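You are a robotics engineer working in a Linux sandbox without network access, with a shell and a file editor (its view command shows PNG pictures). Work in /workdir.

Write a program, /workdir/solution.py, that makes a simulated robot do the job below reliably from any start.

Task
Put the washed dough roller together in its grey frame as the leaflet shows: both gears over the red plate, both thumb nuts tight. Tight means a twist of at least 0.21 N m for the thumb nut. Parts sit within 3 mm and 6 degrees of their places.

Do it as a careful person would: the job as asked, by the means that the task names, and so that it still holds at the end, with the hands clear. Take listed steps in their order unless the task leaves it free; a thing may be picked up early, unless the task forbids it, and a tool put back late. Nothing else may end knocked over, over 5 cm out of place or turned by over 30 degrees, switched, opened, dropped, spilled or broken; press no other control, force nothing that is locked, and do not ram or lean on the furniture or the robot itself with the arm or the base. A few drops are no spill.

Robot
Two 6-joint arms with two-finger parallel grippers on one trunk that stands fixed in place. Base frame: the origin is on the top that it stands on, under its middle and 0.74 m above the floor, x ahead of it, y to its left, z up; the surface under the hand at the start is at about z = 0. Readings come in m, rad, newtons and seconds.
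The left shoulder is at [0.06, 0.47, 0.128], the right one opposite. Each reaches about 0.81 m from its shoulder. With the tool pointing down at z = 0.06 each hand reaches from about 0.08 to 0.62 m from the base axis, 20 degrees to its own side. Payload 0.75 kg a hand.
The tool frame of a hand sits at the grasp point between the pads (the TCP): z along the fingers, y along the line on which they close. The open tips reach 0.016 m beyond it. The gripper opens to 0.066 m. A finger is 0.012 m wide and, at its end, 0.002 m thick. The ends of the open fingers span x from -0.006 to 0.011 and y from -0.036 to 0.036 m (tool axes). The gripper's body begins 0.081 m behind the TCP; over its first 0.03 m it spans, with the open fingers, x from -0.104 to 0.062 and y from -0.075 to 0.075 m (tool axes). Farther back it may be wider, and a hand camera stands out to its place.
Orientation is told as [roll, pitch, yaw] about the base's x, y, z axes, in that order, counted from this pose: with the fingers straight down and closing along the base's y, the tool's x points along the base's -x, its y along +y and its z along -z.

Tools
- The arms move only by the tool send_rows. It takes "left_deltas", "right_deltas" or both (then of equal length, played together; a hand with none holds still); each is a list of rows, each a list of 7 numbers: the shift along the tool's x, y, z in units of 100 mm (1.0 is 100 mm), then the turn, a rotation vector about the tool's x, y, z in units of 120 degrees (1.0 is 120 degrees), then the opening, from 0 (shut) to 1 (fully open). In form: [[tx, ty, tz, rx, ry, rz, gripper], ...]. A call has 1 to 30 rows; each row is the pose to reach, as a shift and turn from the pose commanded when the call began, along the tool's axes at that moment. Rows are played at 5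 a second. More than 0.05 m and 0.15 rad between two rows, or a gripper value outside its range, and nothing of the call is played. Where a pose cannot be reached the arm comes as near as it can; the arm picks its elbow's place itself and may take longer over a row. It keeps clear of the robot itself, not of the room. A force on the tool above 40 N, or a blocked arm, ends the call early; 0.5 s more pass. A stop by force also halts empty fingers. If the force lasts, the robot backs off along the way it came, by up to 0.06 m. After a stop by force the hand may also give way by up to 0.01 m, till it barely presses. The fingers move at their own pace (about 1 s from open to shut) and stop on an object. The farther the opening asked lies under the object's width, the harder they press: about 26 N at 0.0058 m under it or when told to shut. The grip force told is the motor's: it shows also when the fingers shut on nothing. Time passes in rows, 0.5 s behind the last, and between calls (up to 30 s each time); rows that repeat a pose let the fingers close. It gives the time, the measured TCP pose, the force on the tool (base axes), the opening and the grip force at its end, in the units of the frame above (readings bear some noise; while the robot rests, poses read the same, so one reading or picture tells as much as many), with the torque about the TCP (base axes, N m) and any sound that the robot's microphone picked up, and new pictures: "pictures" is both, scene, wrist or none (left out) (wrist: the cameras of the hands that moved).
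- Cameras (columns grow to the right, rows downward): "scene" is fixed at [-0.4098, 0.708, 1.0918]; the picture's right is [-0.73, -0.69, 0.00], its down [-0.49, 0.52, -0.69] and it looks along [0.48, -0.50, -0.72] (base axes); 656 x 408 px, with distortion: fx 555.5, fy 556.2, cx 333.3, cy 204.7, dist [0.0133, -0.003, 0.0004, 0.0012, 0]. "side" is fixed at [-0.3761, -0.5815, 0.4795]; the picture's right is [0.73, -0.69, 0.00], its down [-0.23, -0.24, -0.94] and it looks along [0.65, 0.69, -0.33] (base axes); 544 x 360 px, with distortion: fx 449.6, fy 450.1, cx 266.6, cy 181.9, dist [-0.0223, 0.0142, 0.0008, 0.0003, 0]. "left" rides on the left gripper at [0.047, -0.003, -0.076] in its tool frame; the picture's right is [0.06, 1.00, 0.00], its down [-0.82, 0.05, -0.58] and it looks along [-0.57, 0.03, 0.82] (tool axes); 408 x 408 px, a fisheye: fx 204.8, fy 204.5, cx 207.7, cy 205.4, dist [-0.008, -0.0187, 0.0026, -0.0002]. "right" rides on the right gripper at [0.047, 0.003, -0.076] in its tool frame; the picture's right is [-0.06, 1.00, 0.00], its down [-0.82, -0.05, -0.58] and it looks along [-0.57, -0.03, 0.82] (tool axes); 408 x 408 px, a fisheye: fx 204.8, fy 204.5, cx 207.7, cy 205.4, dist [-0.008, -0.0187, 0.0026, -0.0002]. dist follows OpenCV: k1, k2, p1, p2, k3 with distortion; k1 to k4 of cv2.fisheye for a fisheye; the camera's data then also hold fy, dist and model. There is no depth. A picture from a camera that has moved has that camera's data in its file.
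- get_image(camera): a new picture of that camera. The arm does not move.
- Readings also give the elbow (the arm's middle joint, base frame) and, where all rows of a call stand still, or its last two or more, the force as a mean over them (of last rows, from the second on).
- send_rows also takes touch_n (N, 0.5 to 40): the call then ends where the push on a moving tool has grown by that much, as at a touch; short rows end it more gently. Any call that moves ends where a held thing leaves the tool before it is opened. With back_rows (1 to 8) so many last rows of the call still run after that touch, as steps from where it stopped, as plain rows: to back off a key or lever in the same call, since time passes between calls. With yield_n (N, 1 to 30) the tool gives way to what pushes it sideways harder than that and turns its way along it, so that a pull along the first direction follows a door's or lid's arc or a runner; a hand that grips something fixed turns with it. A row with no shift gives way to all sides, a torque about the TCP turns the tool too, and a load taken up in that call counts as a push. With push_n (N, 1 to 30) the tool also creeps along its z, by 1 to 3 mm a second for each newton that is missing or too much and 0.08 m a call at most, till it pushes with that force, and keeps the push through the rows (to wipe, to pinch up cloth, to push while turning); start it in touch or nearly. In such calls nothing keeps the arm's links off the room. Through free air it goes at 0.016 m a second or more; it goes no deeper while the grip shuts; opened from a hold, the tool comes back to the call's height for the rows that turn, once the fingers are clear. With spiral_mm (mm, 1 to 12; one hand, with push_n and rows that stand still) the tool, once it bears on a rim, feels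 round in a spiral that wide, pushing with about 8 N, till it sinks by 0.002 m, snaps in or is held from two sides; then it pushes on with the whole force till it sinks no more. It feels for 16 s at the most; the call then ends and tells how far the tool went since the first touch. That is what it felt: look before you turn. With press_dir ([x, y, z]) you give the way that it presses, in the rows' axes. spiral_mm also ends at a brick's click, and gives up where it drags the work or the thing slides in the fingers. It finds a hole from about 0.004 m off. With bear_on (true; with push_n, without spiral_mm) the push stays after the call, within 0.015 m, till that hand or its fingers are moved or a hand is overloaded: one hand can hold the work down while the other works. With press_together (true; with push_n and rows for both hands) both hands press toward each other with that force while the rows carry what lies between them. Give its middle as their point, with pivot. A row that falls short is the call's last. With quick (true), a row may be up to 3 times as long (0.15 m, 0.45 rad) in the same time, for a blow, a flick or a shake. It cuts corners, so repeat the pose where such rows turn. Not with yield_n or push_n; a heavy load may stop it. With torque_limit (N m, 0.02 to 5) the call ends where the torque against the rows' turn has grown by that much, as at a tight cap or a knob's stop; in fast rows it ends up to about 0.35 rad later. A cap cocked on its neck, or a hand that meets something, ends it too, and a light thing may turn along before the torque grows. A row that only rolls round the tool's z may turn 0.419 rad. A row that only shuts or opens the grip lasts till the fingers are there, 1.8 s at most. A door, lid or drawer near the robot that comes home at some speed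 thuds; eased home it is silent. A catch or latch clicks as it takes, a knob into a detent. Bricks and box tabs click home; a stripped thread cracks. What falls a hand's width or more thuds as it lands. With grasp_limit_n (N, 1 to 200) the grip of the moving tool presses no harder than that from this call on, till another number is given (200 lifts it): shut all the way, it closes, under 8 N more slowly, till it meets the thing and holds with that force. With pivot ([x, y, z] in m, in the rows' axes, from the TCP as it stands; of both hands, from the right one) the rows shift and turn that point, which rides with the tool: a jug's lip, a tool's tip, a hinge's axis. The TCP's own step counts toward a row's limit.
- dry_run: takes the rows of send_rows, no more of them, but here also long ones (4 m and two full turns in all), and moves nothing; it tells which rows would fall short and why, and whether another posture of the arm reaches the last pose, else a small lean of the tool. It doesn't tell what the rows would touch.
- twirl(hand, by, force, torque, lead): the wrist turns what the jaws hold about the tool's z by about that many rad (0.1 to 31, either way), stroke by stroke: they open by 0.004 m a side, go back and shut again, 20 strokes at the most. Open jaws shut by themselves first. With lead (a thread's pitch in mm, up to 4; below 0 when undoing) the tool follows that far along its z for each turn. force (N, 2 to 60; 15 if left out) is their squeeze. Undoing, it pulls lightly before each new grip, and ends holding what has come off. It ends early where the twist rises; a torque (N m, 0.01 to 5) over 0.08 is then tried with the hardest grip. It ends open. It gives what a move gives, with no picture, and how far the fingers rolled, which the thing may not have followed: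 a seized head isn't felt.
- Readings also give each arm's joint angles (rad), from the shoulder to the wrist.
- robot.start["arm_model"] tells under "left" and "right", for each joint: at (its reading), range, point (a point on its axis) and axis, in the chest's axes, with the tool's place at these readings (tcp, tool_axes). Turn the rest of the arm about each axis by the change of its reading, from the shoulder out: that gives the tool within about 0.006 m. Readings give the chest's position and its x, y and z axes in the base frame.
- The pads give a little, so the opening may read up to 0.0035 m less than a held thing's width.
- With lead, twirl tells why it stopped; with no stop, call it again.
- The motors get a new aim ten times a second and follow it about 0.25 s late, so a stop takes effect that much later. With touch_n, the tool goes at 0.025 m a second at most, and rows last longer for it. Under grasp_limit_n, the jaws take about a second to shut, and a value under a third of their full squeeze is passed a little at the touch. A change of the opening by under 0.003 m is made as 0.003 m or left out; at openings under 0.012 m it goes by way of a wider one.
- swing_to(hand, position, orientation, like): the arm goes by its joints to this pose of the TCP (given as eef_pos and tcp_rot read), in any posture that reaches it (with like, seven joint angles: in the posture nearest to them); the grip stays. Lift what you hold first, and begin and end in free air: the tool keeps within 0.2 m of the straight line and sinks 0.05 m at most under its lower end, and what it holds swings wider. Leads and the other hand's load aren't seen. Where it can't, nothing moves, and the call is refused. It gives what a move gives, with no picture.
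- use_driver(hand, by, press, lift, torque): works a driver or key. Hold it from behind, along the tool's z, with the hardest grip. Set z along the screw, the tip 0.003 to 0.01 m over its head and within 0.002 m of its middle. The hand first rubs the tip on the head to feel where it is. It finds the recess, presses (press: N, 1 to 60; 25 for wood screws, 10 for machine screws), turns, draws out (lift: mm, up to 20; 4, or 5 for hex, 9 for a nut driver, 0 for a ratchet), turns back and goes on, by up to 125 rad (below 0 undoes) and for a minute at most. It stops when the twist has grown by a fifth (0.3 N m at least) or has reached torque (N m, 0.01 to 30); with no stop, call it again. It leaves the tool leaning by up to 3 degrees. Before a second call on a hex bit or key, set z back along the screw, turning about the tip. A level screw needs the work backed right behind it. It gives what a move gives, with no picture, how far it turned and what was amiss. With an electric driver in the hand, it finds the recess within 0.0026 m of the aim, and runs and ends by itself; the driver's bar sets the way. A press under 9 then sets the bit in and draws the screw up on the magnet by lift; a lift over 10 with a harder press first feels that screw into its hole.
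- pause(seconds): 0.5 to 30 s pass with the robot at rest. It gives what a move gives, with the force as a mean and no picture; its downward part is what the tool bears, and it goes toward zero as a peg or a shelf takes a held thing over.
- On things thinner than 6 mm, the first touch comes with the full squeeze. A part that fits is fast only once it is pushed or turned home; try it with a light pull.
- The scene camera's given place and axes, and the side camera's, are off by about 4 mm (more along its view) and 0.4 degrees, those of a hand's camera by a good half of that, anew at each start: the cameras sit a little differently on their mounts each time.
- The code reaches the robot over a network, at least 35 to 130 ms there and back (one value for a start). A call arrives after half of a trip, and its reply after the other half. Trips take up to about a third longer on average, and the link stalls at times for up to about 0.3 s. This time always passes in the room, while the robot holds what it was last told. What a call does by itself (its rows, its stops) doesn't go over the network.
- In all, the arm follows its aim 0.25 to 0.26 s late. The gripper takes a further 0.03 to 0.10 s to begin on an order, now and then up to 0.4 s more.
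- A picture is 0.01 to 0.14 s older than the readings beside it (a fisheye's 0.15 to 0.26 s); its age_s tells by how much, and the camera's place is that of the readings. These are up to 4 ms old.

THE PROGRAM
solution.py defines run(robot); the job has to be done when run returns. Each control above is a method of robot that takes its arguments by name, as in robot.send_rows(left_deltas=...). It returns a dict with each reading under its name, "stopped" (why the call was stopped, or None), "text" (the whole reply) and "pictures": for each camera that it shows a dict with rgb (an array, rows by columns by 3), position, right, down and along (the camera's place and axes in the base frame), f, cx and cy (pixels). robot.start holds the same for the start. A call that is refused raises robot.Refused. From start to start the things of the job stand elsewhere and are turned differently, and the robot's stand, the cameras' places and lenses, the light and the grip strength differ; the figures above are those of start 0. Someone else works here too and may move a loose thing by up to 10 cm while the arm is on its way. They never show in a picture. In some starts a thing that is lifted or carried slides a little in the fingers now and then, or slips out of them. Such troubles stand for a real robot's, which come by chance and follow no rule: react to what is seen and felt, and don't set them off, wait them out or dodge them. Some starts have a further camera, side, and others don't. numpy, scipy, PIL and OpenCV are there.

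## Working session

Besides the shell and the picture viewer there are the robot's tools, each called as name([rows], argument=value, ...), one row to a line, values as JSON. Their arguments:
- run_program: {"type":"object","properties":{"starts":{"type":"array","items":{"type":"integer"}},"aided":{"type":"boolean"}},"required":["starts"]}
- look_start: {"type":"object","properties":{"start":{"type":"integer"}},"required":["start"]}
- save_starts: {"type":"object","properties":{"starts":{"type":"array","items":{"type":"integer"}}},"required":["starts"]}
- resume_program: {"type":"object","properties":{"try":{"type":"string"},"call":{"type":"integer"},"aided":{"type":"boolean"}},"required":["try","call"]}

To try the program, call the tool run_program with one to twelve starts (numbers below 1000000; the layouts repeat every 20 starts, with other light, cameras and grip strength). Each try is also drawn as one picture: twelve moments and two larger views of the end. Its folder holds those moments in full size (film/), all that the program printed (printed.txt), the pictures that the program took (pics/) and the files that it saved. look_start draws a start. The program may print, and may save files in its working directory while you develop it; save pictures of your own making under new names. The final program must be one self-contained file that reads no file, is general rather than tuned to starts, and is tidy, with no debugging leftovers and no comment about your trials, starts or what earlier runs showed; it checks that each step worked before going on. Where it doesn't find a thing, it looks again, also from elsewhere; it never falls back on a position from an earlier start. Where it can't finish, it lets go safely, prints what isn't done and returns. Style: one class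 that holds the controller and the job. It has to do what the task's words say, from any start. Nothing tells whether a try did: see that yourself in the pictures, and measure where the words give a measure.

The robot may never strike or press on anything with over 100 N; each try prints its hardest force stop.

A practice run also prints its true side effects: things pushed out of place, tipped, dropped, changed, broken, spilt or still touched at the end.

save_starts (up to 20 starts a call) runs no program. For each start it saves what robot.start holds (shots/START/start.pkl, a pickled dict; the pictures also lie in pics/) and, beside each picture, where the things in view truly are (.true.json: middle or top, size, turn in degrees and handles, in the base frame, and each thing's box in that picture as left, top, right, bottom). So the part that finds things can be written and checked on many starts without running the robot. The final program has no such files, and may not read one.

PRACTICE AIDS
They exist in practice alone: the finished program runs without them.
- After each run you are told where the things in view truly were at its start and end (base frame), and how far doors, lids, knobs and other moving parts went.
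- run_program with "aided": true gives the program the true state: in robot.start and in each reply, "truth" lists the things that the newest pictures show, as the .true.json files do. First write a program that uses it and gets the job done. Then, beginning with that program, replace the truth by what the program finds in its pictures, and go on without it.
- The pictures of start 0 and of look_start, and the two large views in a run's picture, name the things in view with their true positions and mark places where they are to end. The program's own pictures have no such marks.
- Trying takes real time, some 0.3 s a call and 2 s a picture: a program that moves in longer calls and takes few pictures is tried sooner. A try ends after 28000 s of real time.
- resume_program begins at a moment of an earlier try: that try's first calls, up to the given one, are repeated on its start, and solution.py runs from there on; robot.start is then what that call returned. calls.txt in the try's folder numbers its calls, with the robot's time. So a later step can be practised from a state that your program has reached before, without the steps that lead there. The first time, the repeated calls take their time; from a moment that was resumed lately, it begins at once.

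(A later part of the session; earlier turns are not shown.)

```bash
cd /workdir && cat src/a_geometry.py src/b_models.py
```

```text
"""Puts the dough roller together as its leaflet shows.

Things are found by their colour and measured by laying their edge models over the pictures.
The fixed frame serves as the gauge that calibrates both arms. Every part is measured in the
hand before it is set in, and again in its place after it has been let go.
Poses are 4 x 4 matrices in the base frame; model sizes are written in millimetres.
"""
import itertools
from contextlib import suppress
from types import SimpleNamespace as Bunch

import cv2
import numpy as np
from scipy import ndimage
from scipy.spatial import ConvexHull
from scipy.spatial.transform import Rotation

cv2.setNumThreads(1)

MM, DEG = 1e-3, np.pi / 180
X, Y, Z = np.eye(3)
TOOL_DOWN = np.diag([-1.0, 1.0, -1.0, 1.0])


# ---------------------------------------------------------------- poses

def rigid(position=(0, 0, 0), rotvec=(0, 0, 0)):
    pose = np.eye(4)
    pose[:3, :3] = cv2.Rodrigues(np.array(rotvec, float))[0]
    pose[:3, 3] = position
    return pose


def turn(axis, angle):
    return rigid(rotvec=np.multiply(axis, angle))


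def from_axes(axes, position):
    u, _, v = np.linalg.svd(np.transpose(axes))
    pose = rigid(position)
    pose[:3, :3] = u @ v
    return pose


def inverse(pose):
    back = np.eye(4)
    back[:3, :3] = pose[:3, :3].T
    back[:3, 3] = -pose[:3, 3] @ pose[:3, :3]
    return back


def apply(pose, points):
    return points @ pose[:3, :3].T + pose[:3, 3]


def twist(pose):
    """Shift and rotation vector of a pose."""
    return np.r_[pose[:3, 3], Rotation.from_matrix(pose[:3, :3]).as_rotvec()]


def about(centre, motion):
    """The motion, given in the axes of the pose `centre`, as a motion in the base frame."""
    return centre @ motion @ inverse(centre)


def raised(pose, height):
    return rigid(Z * height) @ pose


def between(start, end, share):
    """The pose that lies a share of the way from one pose to another."""
    step = twist(inverse(start) @ end) * share
    return start @ rigid(step[:3], step[3:])


def norm(vectors):
    return np.sqrt(np.sum(np.square(vectors), -1))


def unit(vectors):
    return vectors / (norm(vectors)[..., None] + 1e-12)


def angle_of(pose):
    return np.arccos(np.clip((np.trace(pose[:3, :3]) - 1) / 2, -1, 1))


# ---------------------------------------------------------------- arm kinematics
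# Joints: waist, shoulder, elbow, forearm roll, wrist pitch, wrist roll.

def chain(arm, q):
    """Tool pose, and a point on each joint's axis with that axis."""
    waist = turn(Z, q[0])
    fore = waist @ turn(Y, q[1] + q[2])
    wrist = fore @ turn(Z, q[3])
    tool = wrist @ turn(Y, q[4]) @ turn(Z, q[5])
    lean = q[1] + arm.crank
    elbow = arm.shoulder + arm.lengths[0] * (np.sin(lean) * waist[:3, 0] + np.cos(lean) * Z)
    centre = elbow + arm.lengths[1] * fore[:3, 2]
    tool[:3, 3] = centre + arm.lengths[2] * tool[:3, 2]
    points = np.array([arm.shoulder, arm.shoulder, elbow, centre, centre, centre])
    axes = np.array([Z, waist[:3, 1], waist[:3, 1], fore[:3, 2], wrist[:3, 1], tool[:3, 2]])
    return tool, points, axes


def forward(arm, q):
    return chain(arm, q)[0]


def jacobian(arm, q, point):
    _, points, axes = chain(arm, q)
    return np.vstack([np.cross(axes, point - points).T, axes.T])


def wrist_offset(arm, tool):
    return tool[:3, 3] - arm.lengths[2] * tool[:3, 2] - arm.shoulder


def solve_joints(arm, tool, roll_near=0.0):
    """Elbow-up joints for a tool pose; a pose out of reach gives a straight elbow."""
    upper, fore, _ = arm.lengths
    reach = wrist_offset(arm, tool)
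    bend = np.arccos(np.clip((reach @ reach - upper ** 2 - fore ** 2) / (2 * upper * fore), -1, 1))
    waist = np.arctan2(reach[1], reach[0])
    lean = (np.arctan2(norm(reach[:2]), reach[2])
            - np.arctan2(fore * np.sin(bend), upper + fore * np.cos(bend)))
    rest = (turn(Z, waist) @ turn(Y, lean + bend))[:3, :3].T @ tool[:3, :3]
    roll = np.arctan2(rest[2, 1], -rest[2, 0])
    roll += 2 * np.pi * np.round((roll_near - roll) / (2 * np.pi))
    return np.array([waist, lean - arm.crank, bend + arm.crank, np.arctan2(rest[1, 2], rest[0, 2]),
                     np.arccos(np.clip(rest[2, 2], -1, 1)), roll])


def gravity_load(arm, q, payload=0.0):
    """Relative moment of the arm's weight, and of a payload in its hand, about each joint."""
    tool, points, axes = chain(arm, q)
    load = np.zeros(6)
    hand = tool[:3, 3] - 0.1 * tool[:3, 2]
    for place, mass, joints in ((points[2], 0.5, 2), (points[4], 0.5, 4), (hand, 1.0, 6),
                                (tool[:3, 3], payload, 6)):
        lever = place - points[:joints]
        load[:joints] += mass * (axes[:joints, 1] * lever[:, 0] - axes[:joints, 0] * lever[:, 1])
    return load


# ---------------------------------------------------------------- edge models

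def box(x0, x1, y0, y1, z0, z1):
    return np.array(list(itertools.product((x0, x1), (y0, y1), (z0, z1))), float)


def ring(radius, z, x=0.0, y=0.0):
    angles = np.linspace(0, 2 * np.pi, 25)
    return np.c_[x + radius * np.cos(angles), y + radius * np.sin(angles), np.full(25, z)]


def cylinder(radius, z0, z1, x=0.0, y=0.0):
    return np.vstack([ring(radius, z0, x, y)[1:], ring(radius, z1, x, y)[1:]])


def disc(radius, x0, x1):
    """A cylinder along x."""
    return cylinder(radius, x0, x1)[:, [2, 0, 1]]


def solid(pieces):
    """A union of convex pieces, each given by its corners."""
    hulls = [ConvexHull(np.asarray(piece) * MM) for piece in pieces]
    planes = [h.equations[np.unique(np.round(h.equations * 1e5).astype(int), True, axis=0)[1]]
              for h in hulls]
    corners = np.vstack([h.points for h in hulls])
    low, high = corners.min(0), corners.max(0)
    return Bunch(hulls=hulls, planes=np.vstack(planes), corners=corners, centre=(low + high) / 2,
                 half=(high - low) / 2, radius=norm(high - low) / 2,
                 first=np.cumsum([0] + [len(p) for p in planes[:-1]]))


def distance(shape, points):
    """How far at least each point lies outside the shape; below zero inside it."""
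    heights = points @ shape.planes[:, :3].T + shape.planes[:, 3]
    return np.maximum.reduceat(heights, shape.first, axis=1).min(1)


def clearance(points, things, far=0.03):
    """Least distance of the points from the (shape, pose) things, counted up to `far`."""
    least = far
    middle = points.mean(0)
    radius = norm(points - middle).max()
    for shape, pose in things:
        if norm(apply(pose, shape.centre) - middle) < radius + shape.radius + least:
            local = (points - pose[:3, 3]) @ pose[:3, :3]
            local = local[(np.abs(local - shape.centre) < shape.half + max(least, 0)).all(1)]
            if len(local):
                least = min(least, distance(shape, local).min())
    return least


def hides(shape, eye, points, grow=-0.06 * MM):
    """Which of the sight lines from the eye to the points pass through the shape."""
    gap = (grow - shape.planes[:, :3] @ eye - shape.planes[:, 3]).astype(np.float32)
    rate = ((points - eye) @ shape.planes[:, :3].T).astype(np.float32)
    rate[np.abs(rate) < 1e-9] = 1e-9
    crossing = gap / rate
    enter = np.maximum.reduceat(np.where(rate < 0, crossing, 0), shape.first, axis=1)
    leave = np.minimum.reduceat(np.where(rate > 0, crossing, 1), shape.first, axis=1)
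    return (np.maximum(enter, 0) < np.minimum(leave, 1)).any(1)


def edge_model(pieces, lines=(), step=1.0):
    """A solid with sample points along its creases, its outline edges and any drawn lines."""
    shape = solid(pieces)
    edges = []
    for hull in shape.hulls:
        normal = hull.equations[:, :3]
        for a, neighbours in enumerate(hull.neighbors):
            for k, b in enumerate(neighbours):
                if a < b and normal[a] @ normal[b] < 0.9995:
                    edges.append((*hull.points[np.delete(hull.simplices[a], k)], normal[a], normal[b]))
    for line in lines:
        edges += [(a * MM, b * MM, Z, -Z) for a, b in zip(line[:-1], line[1:])]
    samples = []
    for start, end, left, right in edges:
        count = max(1, round(norm(end - start) / (step * MM)))
        samples += [(start + (end - start) * (k + 0.5) / count, unit(end - start), left, right)
                    for k in range(count)]
    points, along, left, right = np.transpose(samples, (1, 0, 2))
    across = np.cross(along, left)
    filled = sum(6 * (distance(shape, points + 0.05 * MM * (np.cos(a) * left + np.sin(a) * across)) < 0)
                 for a in (np.arange(60) + 0.37) * 6 * DEG)
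    bend = (left * right).sum(1)
    keep = np.where(bend > 0.93, filled <= 190, (np.abs(filled - 180) > 21) & (filled < 345))
    keep = np.flatnonzero(keep | (bend < -0.999))
    keep = keep[np.unique(np.round(points[keep] * 2e4).astype(int), True, axis=0)[1]]
    keep = np.random.default_rng(0).permutation(keep)
    shape.points, shape.along = points[keep], along[keep]
    shape.left, shape.right, shape.smooth = left[keep], right[keep], bend[keep] > 0.93
    return shape


def surface_points(shape, spacing):
    """Points spread over the faces of a solid."""
    found = []
    for hull in shape.hulls:
        for corners in hull.points[hull.simplices]:
            n = int(norm(corners - np.roll(corners, 1, 0)).max() / (0.6 * spacing)) + 1
            i, j = np.triu_indices(n + 1)
            found.append(np.c_[i, j - i, n - j] @ corners / n)
    found = np.vstack(found)
    return found[np.unique(np.floor(found / spacing).astype(int), True, axis=0)[1]]


# ---------------------------------------------------------------- the things
# In the frame's axes x runs along the rollers toward the red plate.

def frame_pieces():
    pieces = [box(-85, 115, -75, 75, 0, 8), box(79, 112.5, -50, 50, 8, 12.5),
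              box(115, 138, -12.4, 12.4, 0, 3), box(-108, -85, -12.4, 12.4, 0, 3)]
    post = np.vstack([box(57, 73, 15.5, 36, 8, 124), box(59, 71, 17.5, 36, 124, 128)])
    key = np.vstack([box(-20, 20, 43, 63, 45.6, 53.6), box(-18, 18, 45, 61, 53.6, 58.3)])
    for side in (1, -1):
        pieces += [post * [side, 1, 1], post * [side, -1, 1],
                   box(57, 73, -15.5, 15.5, 8, 30) * [side, 1, 1],
                   cylinder(3.8, 128, 156, 65 * side, 27 * side),
                   box(-25.7, 25.7, 37.2, 68.7, 8, 45.6) * [1, side, 1], key * [1, side, 1]]
    return pieces


def block_pieces(height, groove_above, groove_below):
    angles = np.linspace(0, np.pi / 2, 5)
    arc = 6.5 * np.c_[np.sin(angles), np.cos(angles)]
    half = [box(-11.5, 11.5, 6.5, 15, 0, height), box(8.5, 11.5, 15, 19, 0, height),
            box(-11.5, -8.5, 15, 19, 0, height)]
    half += [np.array([(x, y, z) for x in (-11.5, 11.5) for y, depth in arc[k:k + 2]
                       for z in (depth * groove_below, height - depth * groove_above)]) for k in range(4)]
    return half + [piece * [1, -1, 1] for piece in half]


def roller_pieces(handwheel, ribs=True):
    pieces = [disc(6, -82, 101 if handwheel else 94), disc(9.3, -53, 53), disc(21, 83.5, 93.3),
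              disc(14 if ribs else 20.1, -48.6, 48.6)]
    if ribs:
        pieces += [disc(20.1, 15.33 * k - 1.15, 15.33 * k + 1.15) for k in range(-2, 3)]
        pieces += [disc(20.1, 44.7, 48.6), disc(20.1, -48.6, -44.7)]
    return pieces + [disc(27.5, 101, 111)] * handwheel


def chute_pieces():
    return [box(-46, 46, -28, 28, 15, 18), box(42.5, 46, -28, 28, 18, 34),
            box(-46, -42.5, -28, 28, 18, 34), box(-24.5, 24.5, -14.3, 14.3, 0, 15)]


def bridge_pieces():
    return [box(53, 77, -38, 38, 0, 12), box(-77, -53, -38, 38, 0, 12), box(-53, 53, -14, 14, 0, 12)]


def leaflet_model():
    """The leaning board with its printed grid; y runs away from the reader."""
    def on_board(points):
        return apply(turn(X, 62 * DEG), np.array(points, float))

    lines = [[(-202, up, 0.1), (202, up, 0.1)] for up in (8, 95, 183, 270)]
    lines += [[(across, 95, 0.1), (across, 270, 0.1)] for across in (-101, 0, 101)]
    return edge_model([on_board(box(-210, 210, 0, 300, -1, 0))], map(on_board, lines), step=5)


FRAME = edge_model(frame_pieces(), step=2)
FRAME_WALLS = solid(frame_pieces()[4:])
RED_PLATE = np.array([96, 0, 12.5]) * MM
LEAFLET = leaflet_model()
LEAFLET_STAND = solid([np.vstack([box(-210, 210, -10, 185, 0, 0), box(-210, 210, 135, 145, 267, 267)])])
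WALL = solid([box(-900, 900, 195, 400, 0, 900)])
HANDWHEEL = solid([disc(27.5, 101, 111)])
REST = solid([box(-75, 75, -80, 80, 0, 12), box(55, 75, -80, 80, 0, 39), box(-75, -55, -80, 80, 0, 39)])
ROBOT_FEET = solid([cylinder(50, 0, 700), cylinder(105, 0, 30, 60, 470), cylinder(105, 0, 30, 60, -470),
                    cylinder(70, 0, 190, 60, 470), cylinder(70, 0, 190, 60, -470)])


# ---------------------------------------------------------------- the hand, in the tool's axes

FULL_OPENING = 0.066
PINCH = np.array([2.5, 0, 15.4]) * MM
FINGER_PIECES = [np.vstack([box(-1.6, 8, 0, 3, 15, 15.4), box(-13, 14.5, 3.3, 22, -20, -20),
                            box(-25, 21, 5.5, 27, -45, -45)]),
                 box(-29, 29.5, 6.5, 29, -62, -41), box(-21, 20, 7.5, 28, -74, -60)]
FINGERS = {side: solid([piece * [1, side, 1] for piece in FINGER_PIECES]) for side in (1, -1)}
FINGER_POINTS = surface_points(FINGERS[1], 4.5 * MM)
RAIL = solid([box(-22, 19, -75, 75, -100, -73)])
PALM_POINTS = np.vstack([
    surface_points(RAIL, 6 * MM),
    surface_points(solid([box(-33, 28, -30, 30, -130, -84), box(-102, -48, -21, 21, -150, -90),
                          box(38, 55, -9, 9, -95, -72)]), 7 * MM),
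    surface_points(solid([box(-35, 35, -35, 35, -235, -130)]), 20 * MM)])


def hand_points(opening):
    finger = FINGER_POINTS + Y * opening / 2
    return np.vstack([finger, finger * [1, -1, 1], PALM_POINTS])


def finger_lines(opening):
    """Points and directions of the finger edges that the hand camera sees against the room."""
    corners = np.array([(7.96, 0, 15.4), (-0.9, -0.15, 14.9), (-23.1, 6.1, -45.6),
                        (7.95, 3.56, 15.6), (14.2, 22.2, -19.9)]) * MM + Y * opening / 2
    points, along = [], []
    for a, b, count in ((0, 1, 8), (1, 2, 30), (3, 4, 25)):
        for side in (1, -1):
            start, end = corners[[a, b]] * [1, side, 1]
            points += list(start + np.linspace(0.1, 0.92, count)[:, None] * (end - start))
            along += [unit(end - start)] * count
    return np.array(points), np.array(along)


# ---------------------------------------------------------------- the parts and the steps

TILTS = range(-40, 41, 10)
ALL_ROUND = range(-180, 180, 10)
ON_SIDE, ON_END, OVERTURNED = turn(X, np.pi / 2), turn(Y, np.pi / 2), turn(X, np.pi)


def pinches(point, yaws, width, tilts, beyond=0.0, pinch=PINCH, cost=0.0, seats=True):
    """Grasps with the fingertips at or beyond a point of a part, leaning about the closing line."""
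    grasps = []
    for yaw, tilt in itertools.product(yaws, tilts):
        corner = 0 if beyond else 4.5 * abs(np.sin(tilt * DEG))
        tool = (rigid((point + Z * corner) * MM, Z * yaw * DEG) @ TOOL_DOWN @ turn(Y, tilt * DEG)
                @ rigid(Z * beyond * MM - pinch))
        grasps.append(Bunch(tool=tool, width=width * MM, cost=cost, seats=seats))
    return grasps


def make_kind(name, colour, pieces, grasps, seats, entry, lines=(), lies=(), **more):
    """A kind of part.

    `entry` is the height over its seat at which it first has to fit. `alike` are the motions that
    leave it as it is, `rests` the ways it lies on the table, upright first, and `laid` the way in
    which it is laid out. `patch` is the piece of it that shows its colour.
    """
    kind = Bunch(name=name, colour=colour, shape=edge_model(pieces, lines), grasps=grasps,
                 seats=[rigid(np.multiply(seat, MM)) for seat in seats], entry=entry * MM, hover=(entry + 22) * MM,
                 alike=[np.eye(4), turn(Z, np.pi)], yaw_step=10, upright=np.eye(4), laid=np.eye(4), drops=[0.0],
                 mass=0.03, gloss=0.3, pitch=None, handwheel=None, lean_cost=0.0)
    kind.body = kind.patch = kind.shape
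    vars(kind).update(more)
    kind.skin = surface_points(kind.body, 7 * MM)
    kind.spots = np.random.default_rng(0).permutation(surface_points(kind.patch, 4 * MM))[:60]
    kind.rests = [raised(pose, -apply(pose, kind.shape.corners)[:, 2].min()) for pose in (kind.upright, *lies)]
    return kind


def block_kind(name, colour, height, grooves, seat, tips, **more):
    middle = (0, 0, height / 2)
    grasps = pinches((0, 0, tips), [90], 23, TILTS) + pinches(middle, [90], 23, ALL_ROUND, 2, cost=5)
    for tilt in ALL_ROUND:
        # A finger has to lie across a flange: along the channel between the flanges it would wedge.
        for x in [0] if 40 <= abs(tilt) <= 140 else [10, -10]:
            grasps += pinches((x, 0, height / 2), [0], 38, [tilt], 2, cost=12, seats=False)
    alike, lies = [np.eye(4), turn(Z, np.pi)], [ON_END, ON_SIDE]
    if grooves[0] == grooves[1]:
        alike += [raised(OVERTURNED @ pose, height * MM) for pose in alike]
    else:
        lies.append(OVERTURNED)
    return make_kind(name, colour, block_pieces(height, *grooves), grasps, [(65, 0, seat), (-65, 0, seat)],
                     128 - seat, lies=lies, alike=alike, **more)


def roller_kind(name, handwheel, seat, balance, slope):
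    return make_kind(
        name, 'brass', roller_pieces(handwheel), pinches((balance, 0, 0), [0, 180], 40, range(-30, 31, 10), 8),
        [(0.6, 0, seat)], 6, hover=(152 - seat) * MM, handwheel=handwheel, mass=0.25, gloss=0.8,
        alike=[turn(X, lean * DEG) for lean in (0, -8, 8, -16, 16, -25, 25)], lean_cost=0.5, yaw_step=6,
        upright=turn(Y, -slope * DEG), laid=rigid(Z * 36 * MM),
        body=solid(roller_pieces(handwheel, ribs=False)), patch=solid([disc(21, 83.5, 93.3)]))


def chute_kind():
    grasps = [grasp for y in (0, -10, 10)
              for grasp in pinches((44.25, y, 22), [90, -90], 3.5, TILTS, cost=(y / 8) ** 2)]
    grasps += pinches((0, 0, 16.5), [0], 56, ALL_ROUND, 6, cost=8, seats=False)
    return make_kind('dough chute', 'green', chute_pieces(), grasps, [(0, 53, 45.6), (0, -53, 45.6)], 12.7,
                     lies=[OVERTURNED])


def bridge_kind():
    grasps = pinches((0, 0, 4), [0], 28, TILTS) + pinches((0, 0, 6), [0], 28, ALL_ROUND, 2, cost=8, seats=False)
    return make_kind('bridge bar', 'black', bridge_pieces(), grasps, [(0, 0, 128)], 28, lies=[ON_END, OVERTURNED],
                     lines=[ring(4.5, z, 65 * side, 27 * side) for side in (1, -1) for z in (-0.05, 12.05)])


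def nut_kind():
    grasps = [grasp for tilt in (0, 2, -2, 4, -4, 6, -6)
              for grasp in pinches((0, 0, 4), [0], 28, [tilt], pinch=PINCH * Z, cost=abs(tilt))]
    grasps += pinches((0, 0, 10.5), [0], 28, ALL_ROUND, 4, seats=False)
    return make_kind('thumb nut', 'brass', [cylinder(15, 5.5, 16), cylinder(9, 0, 5.5)], grasps,
                     [(65, 27, 140), (-65, -27, 140)], 16, lines=[ring(4.2, 16.05), ring(4.2, -0.05)],
                     lies=[ON_END, OVERTURNED], alike=[turn(Z, yaw * DEG) for yaw in range(0, 360, 30)],
                     pitch=1.25 * MM)


STEPS = [block_kind('lower bearing block', 'brass', 18, (1, 0), 30, 6, drops=np.arange(0, 0.041, 0.004)),
         roller_kind('handwheel roller', True, 47.5, 15.3, 2.8),
         block_kind('middle bearing block', 'blue', 41, (1, 1), 48, 26),
         roller_kind('plain roller', False, 88.5, 7.7, 0.4),
         block_kind('upper bearing block', 'black', 38, (0, 1), 89, 25),
         chute_kind(), bridge_kind(), nut_kind()]


def headings(kind, rest, step):
    """The poses of a part that rests in some way, turned about the vertical as far as they differ."""
    def repeats(yaw):
        return any(angle_of(inverse(rest @ alike) @ turn(Z, yaw * DEG) @ rest) < DEG for alike in kind.alike)

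    span = step if repeats(30) else 180 if repeats(180) else 360
    return [turn(Z, yaw * DEG) @ rest for yaw in range(0, span, step)]
```

```bash
cd /workdir && cat src/c_vision.py src/d_arms.py
```

```text
# ---------------------------------------------------------------- pictures

LYING_SLACK = (8 * MM, 8 * MM, 2.5 * MM, 0.6 * DEG, 0.6 * DEG, 10 * DEG)
FREE_SLACK = [1.5 * MM] * 3 + [3 * DEG] * 3


def project(view, points):
    """Pixels of points in the base frame."""
    p = (points - view.pose[:3, 3]) @ view.pose[:3, :3]
    k = view.dist
    if view.fisheye:
        off_axis = np.hypot(p[:, 0], p[:, 1]) + 1e-12
        angle = np.arctan2(off_axis, p[:, 2])
        a2 = np.minimum(angle, 1.5) ** 2
        flat = p[:, :2] * (angle * (1 + a2 * (k[0] + a2 * (k[1] + a2 * (k[2] + a2 * k[3]))))
                           / off_axis)[:, None]
    else:
        a, b = np.clip(p[:, :2] / np.maximum(p[:, 2:], 1e-3), -1.5, 1.5).T
        r2 = a * a + b * b
        gain = 1 + r2 * (k[0] + r2 * (k[1] + r2 * k[4]))
        flat = np.c_[a * gain + 2 * k[2] * a * b + k[3] * (r2 + 2 * a * a),
                     b * gain + 2 * k[3] * a * b + k[2] * (r2 + 2 * b * b)]
    return flat * view.focal + view.centre


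def sight_line(view, pixel):
    """Direction in the base frame in which a pixel looks."""
    undistort = cv2.fisheye.undistortPoints if view.fisheye else cv2.undistortPoints
    flat = ((np.asarray(pixel, float) - view.centre) / view.focal).reshape(1, 1, 2)
    return view.pose[:3, :3] @ unit(np.r_[undistort(flat, np.eye(3), view.dist).ravel(), 1])


def at_height(view, pixel, height):
    line = sight_line(view, pixel)
    return view.pose[:3, 3] + line * (height - view.pose[2, 3]) / min(line[2], -1e-3)


def make_view(picture):
    """A picture with its lens, its place and its colour gradients."""
    rgb = np.asarray(picture['rgb'], np.float32)[..., :3]
    smooth = cv2.GaussianBlur(rgb, (0, 0), 0.5)
    view = Bunch(
        rgb=smooth, fisheye=picture.get('model') == 'fisheye',
        focal=np.array([picture['f'], picture.get('fy', picture['f'])]),
        centre=np.array([picture['cx'], picture['cy']]),
        dist=np.array(picture.get('dist', [0.0] * 5), float),
        pose=from_axes([picture[axis] for axis in ('right', 'down', 'along')], picture['position']),
        dx=cv2.Scharr(smooth, -1, 1, 0) / 32, dy=cv2.Scharr(smooth, -1, 0, 1) / 32,
        light=cv2.GaussianBlur(rgb.mean(2), (0, 0), 3) + 25, edges={}, colours=None, fingers=[])
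    view.usable = np.zeros(rgb.shape[:2], bool)
    view.usable[3:-3, 3:-3] = True
    if view.fisheye:
        rows, columns = np.indices(rgb.shape[:2])
        view.usable &= np.hypot(columns - view.centre[0], rows - view.centre[1]) < 1.035 * view.focal[0]
    return view


def lookup(image, pixels):
    columns = np.clip(np.rint(pixels[..., 0]).astype(int), 0, image.shape[1] - 1)
    rows = np.clip(np.rint(pixels[..., 1]).astype(int), 0, image.shape[0] - 1)
    return image[rows, columns]


def in_sight(view, points, hiders=()):
    """Which points lie in the picture, with neither the fingers nor the (shape, pose) hiders before them."""
    seen = lookup(view.usable, project(view, points))
    for group, grow in ((view.fingers, 0.8 * MM), (hiders, -0.06 * MM)):
        for shape, pose in group:
            back = inverse(pose)
            eye, local = apply(back, view.pose[:3, 3]), apply(back, points)
            near = seen & (norm(np.cross(unit(local - eye), shape.centre - eye)) < shape.radius + MM)
            if near.any():
                seen[near] = ~hides(shape, eye, local[near], grow)
    return seen


def facing(shape, sight):
    """Which of the first edge samples, seen along these lines, are creases on the near side or outlines."""
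    count = sight.shape[-2]
    left, right = ((sight * normals[:count]).sum(-1) > 0 for normals in (shape.left, shape.right))
    return np.where(shape.smooth[:count], left != right, left | right)


def visible_edges(view, shape, pose, hiders=(), most=500):
    """Indices of the edge samples that show in the picture, and the share that nothing else hides."""
    eye = apply(inverse(pose), view.pose[:3, 3])
    sight = unit(eye - shape.points)
    index = np.flatnonzero(facing(shape, sight) & (np.abs((sight * shape.along).sum(1)) < 0.98))[:3 * most]
    index = index[~hides(shape, eye, shape.points[index])]
    seen = in_sight(view, apply(pose, shape.points[index]), hiders)
    return index[seen][:most], seen.sum() / max(1, len(seen))


def edge_pixels(view, points, along):
    """Pixels of edge points and the normals of the edges there."""
    pixels, ahead = np.split(project(view, np.vstack([points, points + 1e-4 * along])), 2)
    tangent = unit(ahead - pixels)
    return pixels, np.c_[-tangent[:, 1], tangent[:, 0]]


def find_edges(view, pixels, normals, spread):
    """Offset of the likeliest picture edge along each normal, and the trust in it (0 to 1)."""
    reach = np.ceil(2.5 * spread + 1)
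    offsets = np.arange(-reach, reach + 0.1, 0.5, dtype=np.float32)
    (u, v), (nu, nv) = (a.astype(np.float32).T[..., None] for a in (pixels, normals))
    dx, dy = (sum(cv2.remap(image, u + nu * offsets - side * nv, v + nv * offsets + side * nu,
                            cv2.INTER_CUBIC) for side in (-0.9, 0.9)) for image in (view.dx, view.dy))
    across = norm(dx * nu[..., None] + dy * nv[..., None])
    lengthwise = norm(dx * nv[..., None] - dy * nu[..., None])
    strength = np.maximum(across - 0.7 * lengthwise, 0) / (0.042 * lookup(view.light, pixels)[:, None])
    before, here, after = strength[:, :-2], strength[:, 1:-1], strength[:, 2:]
    peak = (here > before) & (here >= after)
    place = np.where(peak, offsets[1:-1] + 0.25 * (before - after)
                     / np.minimum(before - 2 * here + after, -1e-9), 0)
    weight = (peak * here ** 2 / (here ** 2 + 1) * (1 + 0.25 * np.log1p(here))
              * np.exp(-0.5 * (place / spread) ** 2))
    best = np.arange(len(pixels)), weight.argmax(1)
    return place[best], weight[best] / (weight.sum(1) + 0.25)


def fit_points(view, edges_at, centre, slack, spreads):
    """The motion that lays edges on the picture's edges.

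    edges_at(motion) gives the points and directions of the unmoved edges to use. The motion is a
    shift and turn in the axes of the pose `centre`, held back by the six standard deviations `slack`.
    """
    step, result = np.zeros(6), Bunch(motion=np.eye(4), quality=0.0, information=np.zeros((6, 6)))
    stiffness, axes = np.diag(1 / np.square(slack)), centre[:3, :3]
    for count, spread in enumerate(spreads):
        if count % 3 == 0:
            points, along = edges_at(result.motion)
            if len(points) < 15:
                result.quality = 0.0
                break
        moved = apply(result.motion, points)
        pixels, normals = edge_pixels(view, moved, along @ result.motion[:3, :3].T)
        offset, trust = find_edges(view, pixels, normals, spread)
        nudged = project(view, (moved + 1e-5 * axes.T[:, None]).reshape(-1, 3)).reshape(3, -1, 2)
        slope = ((nudged - pixels) * normals).sum(2).T / 1e-5
        slope = np.c_[slope, np.cross((moved - centre[:3, 3]) @ axes - step[:3], slope)]
        weighted = slope.T * trust * min(0.5, 150 / len(points)) / spread ** 2
        result.information = weighted @ slope
        step += np.linalg.solve(result.information + stiffness, weighted @ offset - stiffness @ step)
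        result.motion, result.quality = about(centre, rigid(step[:3], step[3:])), trust.mean()
    return result


def fit(view, shape, pose, slack, hiders=(), centre=None, spreads=(2.5, 2, 1.5, 1.2, 1, 0.8, 0.8)):
    """The pose near the given one in which the shape best matches the picture."""
    shown = []

    def edges_at(motion):
        index, share = visible_edges(view, shape, motion @ pose, hiders)
        shown.append(share)
        return apply(pose, shape.points[index]), shape.along[index] @ pose[:3, :3].T

    if centre is None:
        centre = rigid(apply(pose, shape.centre))
    result = fit_points(view, edges_at, centre, slack, spreads)
    result.pose, result.shown, result.centre = result.motion @ pose, shown[-1], centre
    return result


def edge_map(view, blur):
    """How much of an edge of each of eight directions lies at or near each pixel."""
    if blur not in view.edges:
        xx, xy, yy = ((a * b).mean(2) / view.light ** 2
                      for a, b in ((view.dx, view.dx), (view.dx, view.dy), (view.dy, view.dy)))
        layers = []
        for angle in np.arange(8) * np.pi / 8:
            c, s = float(np.cos(angle)), float(np.sin(angle))
            across = np.abs(c * c * xx + 2 * c * s * xy + s * s * yy)
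            strength = np.maximum(np.sqrt(across) - 1.2 * np.sqrt(np.abs(xx + yy - across)), 0)
            strength = cv2.dilate(strength / (strength + 0.04) * view.usable, np.ones((3, 3)))
            layers.append(cv2.GaussianBlur(strength, (0, 0), blur))
        layers = np.stack(layers, 2)
        view.edges[blur] = layers - 0.6 * layers.mean(2, keepdims=True)
    return view.edges[blur]


def edge_layer(normals):
    return np.rint(np.arctan2(normals[:, 1], normals[:, 0]) * 8 / np.pi).astype(int) % 8


def rank(view, shape, poses, hiders=(), reach=0, blur=1.2, alike=False):
    """(score, pose, pixel of the shape's middle) for each pose, best first.

    Each outline may slide by `reach` pixels. With `alike`, all poses show the same edges.
    """
    layers = edge_map(view, blur)
    steps = np.linspace(-reach, reach, min(2 * reach + 1, 13))
    slides = np.stack(np.meshgrid(steps, steps), 2).reshape(-1, 1, 2)
    if alike:
        index = visible_edges(view, shape, poses[len(poses) // 2], hiders, 160)[0]
    ranking = []
    for pose in poses:
        if not alike:
            index = visible_edges(view, shape, pose, hiders, 120)[0]
        if len(index) < 15:
            continue
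        pixels, normals = edge_pixels(view, apply(pose, shape.points[index]),
                                      shape.along[index] @ pose[:3, :3].T)
        spots = np.clip(np.rint(pixels + slides).astype(int), 0, np.array(layers.shape[1::-1]) - 1)
        scores = layers[spots[..., 1], spots[..., 0], edge_layer(normals)].sum(1) / (len(index) + 10)
        middle = project(view, apply(pose, shape.centre)[None])[0] + slides[scores.argmax(), 0]
        ranking.append((scores.max(), pose, middle))
    return sorted(ranking, key=lambda entry: -entry[0])


def slid(view, shape, pose, pixel):
    """The pose, shifted level so that the shape's middle shows at the pixel."""
    middle = apply(pose, shape.centre)
    return rigid(at_height(view, pixel, middle[2]) - middle) @ pose


def grounded(view, shape, found):
    """The pose of a fit, moved along its sight line to the height and slant at which it was guessed to rest."""
    level = turn(Z, twist(found.motion)[5]) @ inverse(found.motion) @ found.pose
    return slid(view, shape, level, project(view, apply(found.pose, shape.centre)[None])[0])


def silhouette(view, things):
    """Mask of the pixels that the (shape, pose) things cover."""
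    mask = np.zeros(view.usable.shape, np.uint8)
    for shape, pose in things:
        pixels = np.rint(project(view, apply(pose, shape.corners)) * 8).astype(np.int32)
        for piece in np.split(pixels, np.cumsum([len(hull.points) for hull in shape.hulls[:-1]])):
            cv2.fillConvexPoly(mask, cv2.convexHull(piece), 1, shift=3)
    return mask > 0


def widened(mask, pixels):
    return cv2.dilate(mask.astype(np.uint8), np.ones((2 * pixels + 1,) * 2)) > 0


def colour_masks(view):
    """Pixels of each of the parts' colours, judged against the pale table."""
    if view.colours is None:
        sample = view.rgb[::4, ::4][view.usable[::4, ::4]]
        white = np.median(sample[sample.sum(1) >= np.median(sample.sum(1))], 0)
        r, g, b = np.moveaxis((cv2.GaussianBlur(view.rgb, (0, 0), 0.6) + 4) / (white + 4), 2, 0)
        masks = {'red': (r > 1.7 * g) & (r > 1.6 * b) & (r > 0.25),
                 'green': (g > 1.3 * r) & (g > 1.12 * b) & (g > 0.12),
                 'blue': (b > 1.45 * r) & (b > 1.2 * g) & (b > 0.15),
                 'brass': (g - b > 0.3 * r) & (r > 0.97 * g) & (g - b > 1.5 * (r - g)) & (r > 0.2)}
        masks['black'] = (r + g + b < 1.62) & (r < 1.3 * b + 0.02) & ~np.any(list(masks.values()), 0)
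        view.free = view.usable & ~widened(silhouette(view, view.fingers), 2)
        view.colours = {name: mask & view.free for name, mask in masks.items()}
    return view.colours


def blobs(mask):
    """(area, middle pixel) of the patches in a mask, largest first."""
    mask = cv2.morphologyEx(mask.astype(np.uint8), cv2.MORPH_CLOSE, np.ones((3, 3)))
    mask = cv2.morphologyEx(mask, cv2.MORPH_OPEN, np.ones((3, 3)))
    _, _, stats, middles = cv2.connectedComponentsWithStats(mask)
    return sorted(((area, middle) for area, middle in zip(stats[1:, 4], middles[1:]) if area >= 20),
                  key=lambda blob: -blob[0])


def match(view, kind, pose, slack, hiders, centre=None, **options):
    """The fit of a part, scored by its edges and by how well its colours fill their outlines."""
    result = fit(view, kind.shape, pose, slack, hiders, centre, **options)
    colours = colour_masks(view)
    eye, middle = view.pose[:3, 3], apply(result.pose, kind.patch.centre)
    nearer = [(shape, place) for shape, place in hiders
              if hides(shape, apply(inverse(place), eye), apply(inverse(place), middle)[None])[0]]
    free = view.free & ~silhouette(view, nearer)
    outline = silhouette(view, [(kind.patch, result.pose)]) & free
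    rim = widened(outline, 5) & ~widened(silhouette(view, [(kind.shape, result.pose), *hiders]), 1)
    result.filled, spilt = ((colours[kind.colour] & zone).sum() / (outline.sum() + 1) for zone in (outline, rim))
    result.area = outline.sum()
    result.score = result.quality * min(1.0, result.filled + kind.gloss) / (1 + 2 * spilt)
    return result


def wheel_agrees(view, kind, pose):
    """Whether a roller at this pose shows a handwheel exactly if its kind has one."""
    wheel = silhouette(view, [(HANDWHEEL, pose)]) & view.free & ~silhouette(view, [(kind.patch, pose)])
    return wheel.sum() > 30 and (colour_masks(view)['black'][wheel].mean() > 0.45) == kind.handwheel


def refind(view, kind, pose, hiders):
    """The match of a part that should lie within a centimetre or so of a pose."""
    reach = int(np.clip(1.5 / norm(pose[:3, 3] - view.pose[:3, 3]), 3, 12))
    centre = rigid(apply(pose, kind.shape.centre))
    poses = [about(centre, turn(Z, yaw * DEG)) @ pose for yaw in (0, -4, 4, -9, 9)]
    ranking = rank(view, kind.shape, poses, hiders, reach)[:3] + rank(view, kind.shape, poses, hiders, 2 * reach, 2)[:2]
    guesses = [slid(view, kind.shape, guess, middle) for _, guess, middle in ranking]
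    return max((match(view, kind, guess, LYING_SLACK, hiders) for guess in guesses or [pose]),
               key=lambda found: found.score)


def identify(view, kind, area, pixel, hiders, rests):
    """The best match of a kind of part with a patch of its colour, or None."""
    matches = []
    for rest in rests:
        if 0.25 < area / (silhouette(view, [(kind.patch, slid(view, kind.patch, rest, pixel))]).sum() + 1) < 3:
            poses = [slid(view, kind.patch, pose, pixel) for pose in headings(kind, rest, kind.yaw_step)]
            matches += [match(view, kind, slid(view, kind.shape, pose, middle), LYING_SLACK, hiders) for _, pose, middle
                        in rank(view, kind.shape, poses, hiders, 2 + int(0.25 * area ** 0.5))[:3]]
    matches = [found for found in matches if kind.handwheel is None or wheel_agrees(view, kind, found.pose)]
    return max(matches, key=lambda found: found.score, default=None)


def coloured_spots(views, colour, things, same_colour):
    """Middles of the lumps of space between the things that the views agree to show in a colour, largest first."""
    grid = np.moveaxis(np.mgrid[-0.15:0.75:0.007, -0.8:0.8:0.007, 0.005:0.17:0.007], 0, -1)
    points, tells, shows = grid.reshape(-1, 3), [], []
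    for view in views:
        mask, pixels = colour_masks(view)[colour], project(view, points)
        free = view.free & ~widened(silhouette(view, same_colour), 3)
        tells.append(lookup(free, pixels) & (norm(points - view.pose[:3, 3]) < 0.45))
        shows.append(lookup(mask, pixels) & tells[-1])
    index = np.flatnonzero(np.sum(shows, 0) >= 2)
    for shape, pose in things:
        index = index[distance(shape, apply(inverse(pose), points[index])) > 2 * MM]
    seen = np.array([in_sight(view, points[index], things) for view in views])
    looks, hits = ((seen & np.array(votes)[:, index]).sum(0) for votes in (tells, shows))
    weights = np.zeros(grid.shape[:3])
    weights.flat[index] = np.maximum(hits - 2 * (looks - hits) - 1, 0)
    labels, count = ndimage.label(weights)
    lumps = [(weights[labels == k].sum(), np.average(grid[labels == k], 0, weights[labels == k]))
             for k in range(1, count + 1)]
    log('  lumps', [(int(w), m / MM) for w, m in sorted(lumps, key=lambda lump: -lump[0])[:5]])  #D
    return [middle for weight, middle in sorted(lumps, key=lambda lump: -lump[0]) if weight > 8]


def agreement(view, kind, turns, places, blur):
    """For many poses at once: how well a part's edges and colour lie on those of the picture."""
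    points, along = kind.shape.points[:160], kind.shape.along[:160]
    back = turns.transpose(0, 2, 1)
    shown = facing(kind.shape, (view.pose[:3, 3] - places) @ turns - points)
    pixels, normals = edge_pixels(view, (points @ back + places)[shown], (along @ back)[shown])
    edges = np.zeros(shown.shape)
    edges[shown] = lookup(edge_map(view, blur), pixels)[np.arange(len(pixels)), edge_layer(normals)]
    inner = (kind.patch.centre + 0.85 * (kind.spots - kind.patch.centre)) @ back + places
    filled = lookup(colour_masks(view)[kind.colour], project(view, inner.reshape(-1, 3))).reshape(len(turns), -1)
    return edges.sum(1) / (shown.sum(1) + 10) + 0.3 * filled.mean(1)


def any_poses(views, kind, spot):
    """Likely poses of a part that lies in any way with its colour at a spot, by climbing from random ones."""
    def placed():
        return (middles - turns @ kind.patch.centre)[:, None]

    random = np.random.default_rng(0)
    turns, middles = Rotation.random(4000, random).as_matrix(), random.normal(spot, 3 * MM, (4000, 3))
    for count, size in enumerate(np.geomspace(1, 0.12, 16)):
        scores = sum(agreement(view, kind, turns, placed(), 4 if size > 0.5 else 2) for view in views)
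        best = np.arange(4000) if count == 0 else scores.reshape(-1, 10).argmax(1) + np.arange(0, len(scores), 10)
        best = best[np.argsort(-scores[best])[:int(260 * size)]]
        turns, middles = np.repeat(turns[best], 10, 0), np.repeat(middles[best], 10, 0)
        steps = random.normal(0, size, (len(turns), 6)) * (np.arange(len(turns)) % 10 > 0)[:, None]
        middles = middles + steps[:, :3] * 3.5 * MM
        turns = Rotation.from_rotvec(steps[:, 3:] * 5 * MM / kind.shape.radius).as_matrix() @ turns
    return [from_axes(axes.T, place[0]) for axes, place in zip(turns[::10], placed()[::10])]


def locate(views, kind, spot, hiders):
    """Score and pose of a part that lies in any way with its colour at a spot."""
    found = [(0.0, None)]
    for pose in any_poses(views, kind, spot):
        scores = []
        for view in views * 2:
            result = match(view, kind, pose, FREE_SLACK, hiders)
            pose = result.pose
            scores.append((result.score, result.shown + 0.01))
        scores, shares = np.transpose(scores[len(views):])
        if clearance(apply(pose, kind.skin), [thing for thing in hiders if thing[0] is not REST]) > -3.5 * MM:
            found.append((np.average(scores, weights=shares), pose))
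    return max(found, key=lambda entry: entry[0])


# ---------------------------------------------------------------- the arms

JOINTS = [0, 1, 3, 4, 5, 6]
JOINT_LOW = np.array([-2.8, -1.6, 0.0, -2.4, 0.35, -2.95])
JOINT_HIGH = np.array([2.8, 1.15, 2.7, 2.4, 2.12, 2.95])
LEAST_BEND = 0.36
# About how far the hand moves when a joint turns by one radian.
JOINT_SWEEP = np.array([0.5, 0.5, 0.3, 0.2, 0.2, 0.1])
# What the readings may be off by: joint zeros; sag of shoulder, elbow and wrist; the camera's mount.
ERROR_SPREAD = np.array([18, 10, 8, 40, 30, 50, 10, 10, 30, 0.4, 0.4, 0.7, 3, 3, 3]) * 1e-3
# How far a joint's aim leads the joint: a constant, by its load, by its way, and by both.
LAG = np.array([[0, 0, 3, 0], [6, -44, 16, 0], [0, -17, 10, 0], [0, 0, 4, 0], [0, 0, 4.5, 0], [0, 0, 5, 0]]) * 1e-3
LAG_SPREAD = np.array([[1, 0, 1.5, 0], [5, 12, 4, 6], [4, 12, 3, 6], [1, 30, 2, 0], [1, 30, 2, 0], [1, 0, 2, 0]]) * 1e-3
AIM_SCATTER = np.array([2, 2.5, 3, 3, 3.5, 3]) * 1e-3


def read_tool(reading, name):
    tool = rigid(reading[name + '_eef_pos'])
    tool[:3, :3] = Rotation.from_euler('xyz', reading[name + '_tcp_rot']).as_matrix()
    return tool @ TOOL_DOWN


def make_arm(start, name):
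    model = start['arm_model'][name]
    outward = 1 if name == 'left' else -1
    points = np.vstack([np.array(model['point'])[[1, 3, 5]], model['tcp']]) + start['chest position']
    links = np.diff(points, axis=0)
    heading = turn(Z, -outward * model['at'][0])[:3, 0]
    return Bunch(name=name, outward=outward, shoulder=points[0], lengths=norm(links),
                 crank=np.arctan2(links[0] @ heading, links[0, 2]) - model['at'][1],
                 errors=np.zeros(15), lag=LAG.copy(), lag_doubt=np.array([np.diag(s ** 2) for s in LAG_SPREAD]),
                 aim=None, aim_known=False, grip=1.0, part=None, grasp=None, held=None, parked=False,
                 idle_torques=[])


def true_joints(arm, q, errors):
    sag = np.zeros(6)
    sag[[1, 2, 4]] = errors[6:9]
    return q + errors[:6] + sag * gravity_load(arm, q)


def true_tool(arm, q):
    return forward(arm, true_joints(arm, q, arm.errors))


def true_camera(arm, q, errors):
    return forward(arm, true_joints(arm, q, errors)) @ arm.mount @ rigid(errors[9:12], errors[12:])


def joints_for(arm, tool, roll_near=0.0):
    """The joint readings at which the tool truly has this pose."""
    q = solve_joints(arm, tool, roll_near)
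    return 2 * q - true_joints(arm, q, arm.errors)


def strain(arm, tool):
    """How awkward a tool pose is for the arm; infinite beyond its range."""
    if norm(wrist_offset(arm, tool)) > arm.lengths[:2].sum():
        return np.inf
    q = solve_joints(arm, tool) - arm.errors[:6]
    room, bend = np.minimum(q - JOINT_LOW, JOINT_HIGH - q).min(), q[2] - arm.crank
    if room < 0 or bend < LEAST_BEND:
        return np.inf
    return (max(0, 0.8 - bend) / 0.15) ** 2 + (max(0, 0.25 - room) / 0.1) ** 2


def crowding(tool, opening, things):
    """How tight a spot the hand is in; infinite where it would touch something."""
    points = apply(tool, hand_points(opening))
    gap = min(clearance(points, things, 12 * MM), points[-len(PALM_POINTS):, 2].min() - 8 * MM)
    return np.inf if gap < MM or points[:, 2].min() < MM else (4 - gap / (3 * MM)) ** 2


def lag_terms(arm, q, way):
    load = gravity_load(arm, q, arm.part.kind.mass if arm.part else 0.0)
    return np.c_[np.ones(6), load, way, way * np.abs(load)]


def learn_lag(arm, way):
    """One Kalman step for each joint that was driven in free air."""
    terms = lag_terms(arm, arm.q, way)
    for joint in np.flatnonzero(way):
        doubt, term = arm.lag_doubt[joint], terms[joint]
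        doubt[0, 0] += (0.2 * AIM_SCATTER[joint]) ** 2
        gain = doubt @ term / (term @ doubt @ term + AIM_SCATTER[joint] ** 2)
        miss = arm.aim[joint] - arm.q[joint] - arm.lag[joint] @ term
        arm.lag[joint] += gain * np.clip(miss, -0.012, 0.012)
        doubt -= np.outer(gain, term @ doubt)


def best_nudge(slopes, miss):
    """The joint step that mends a miss best, given that every joint that moves adds its own scatter."""
    best, least = np.zeros(6), miss @ miss
    scatter = (slopes ** 2).sum(0) * AIM_SCATTER ** 2
    for chosen in map(np.array, itertools.product((False, True), repeat=6)):
        columns = slopes * chosen
        step = np.linalg.solve(columns.T @ columns + 400 * np.eye(6), columns.T @ miss)
        cost = np.sum((miss - columns @ step) ** 2) + 0.4 * scatter[chosen].sum() + 0.02 * chosen.sum()
        if cost < least:
            best, least = step, cost
    return best


def hand_pose(position, yaw=0.0, pitch=0.0):
    """A tool pose whose camera faces along the yaw, with the fingers pitched that way."""
    return rigid(position, Z * yaw) @ turn(Y, -pitch) @ TOOL_DOWN
```

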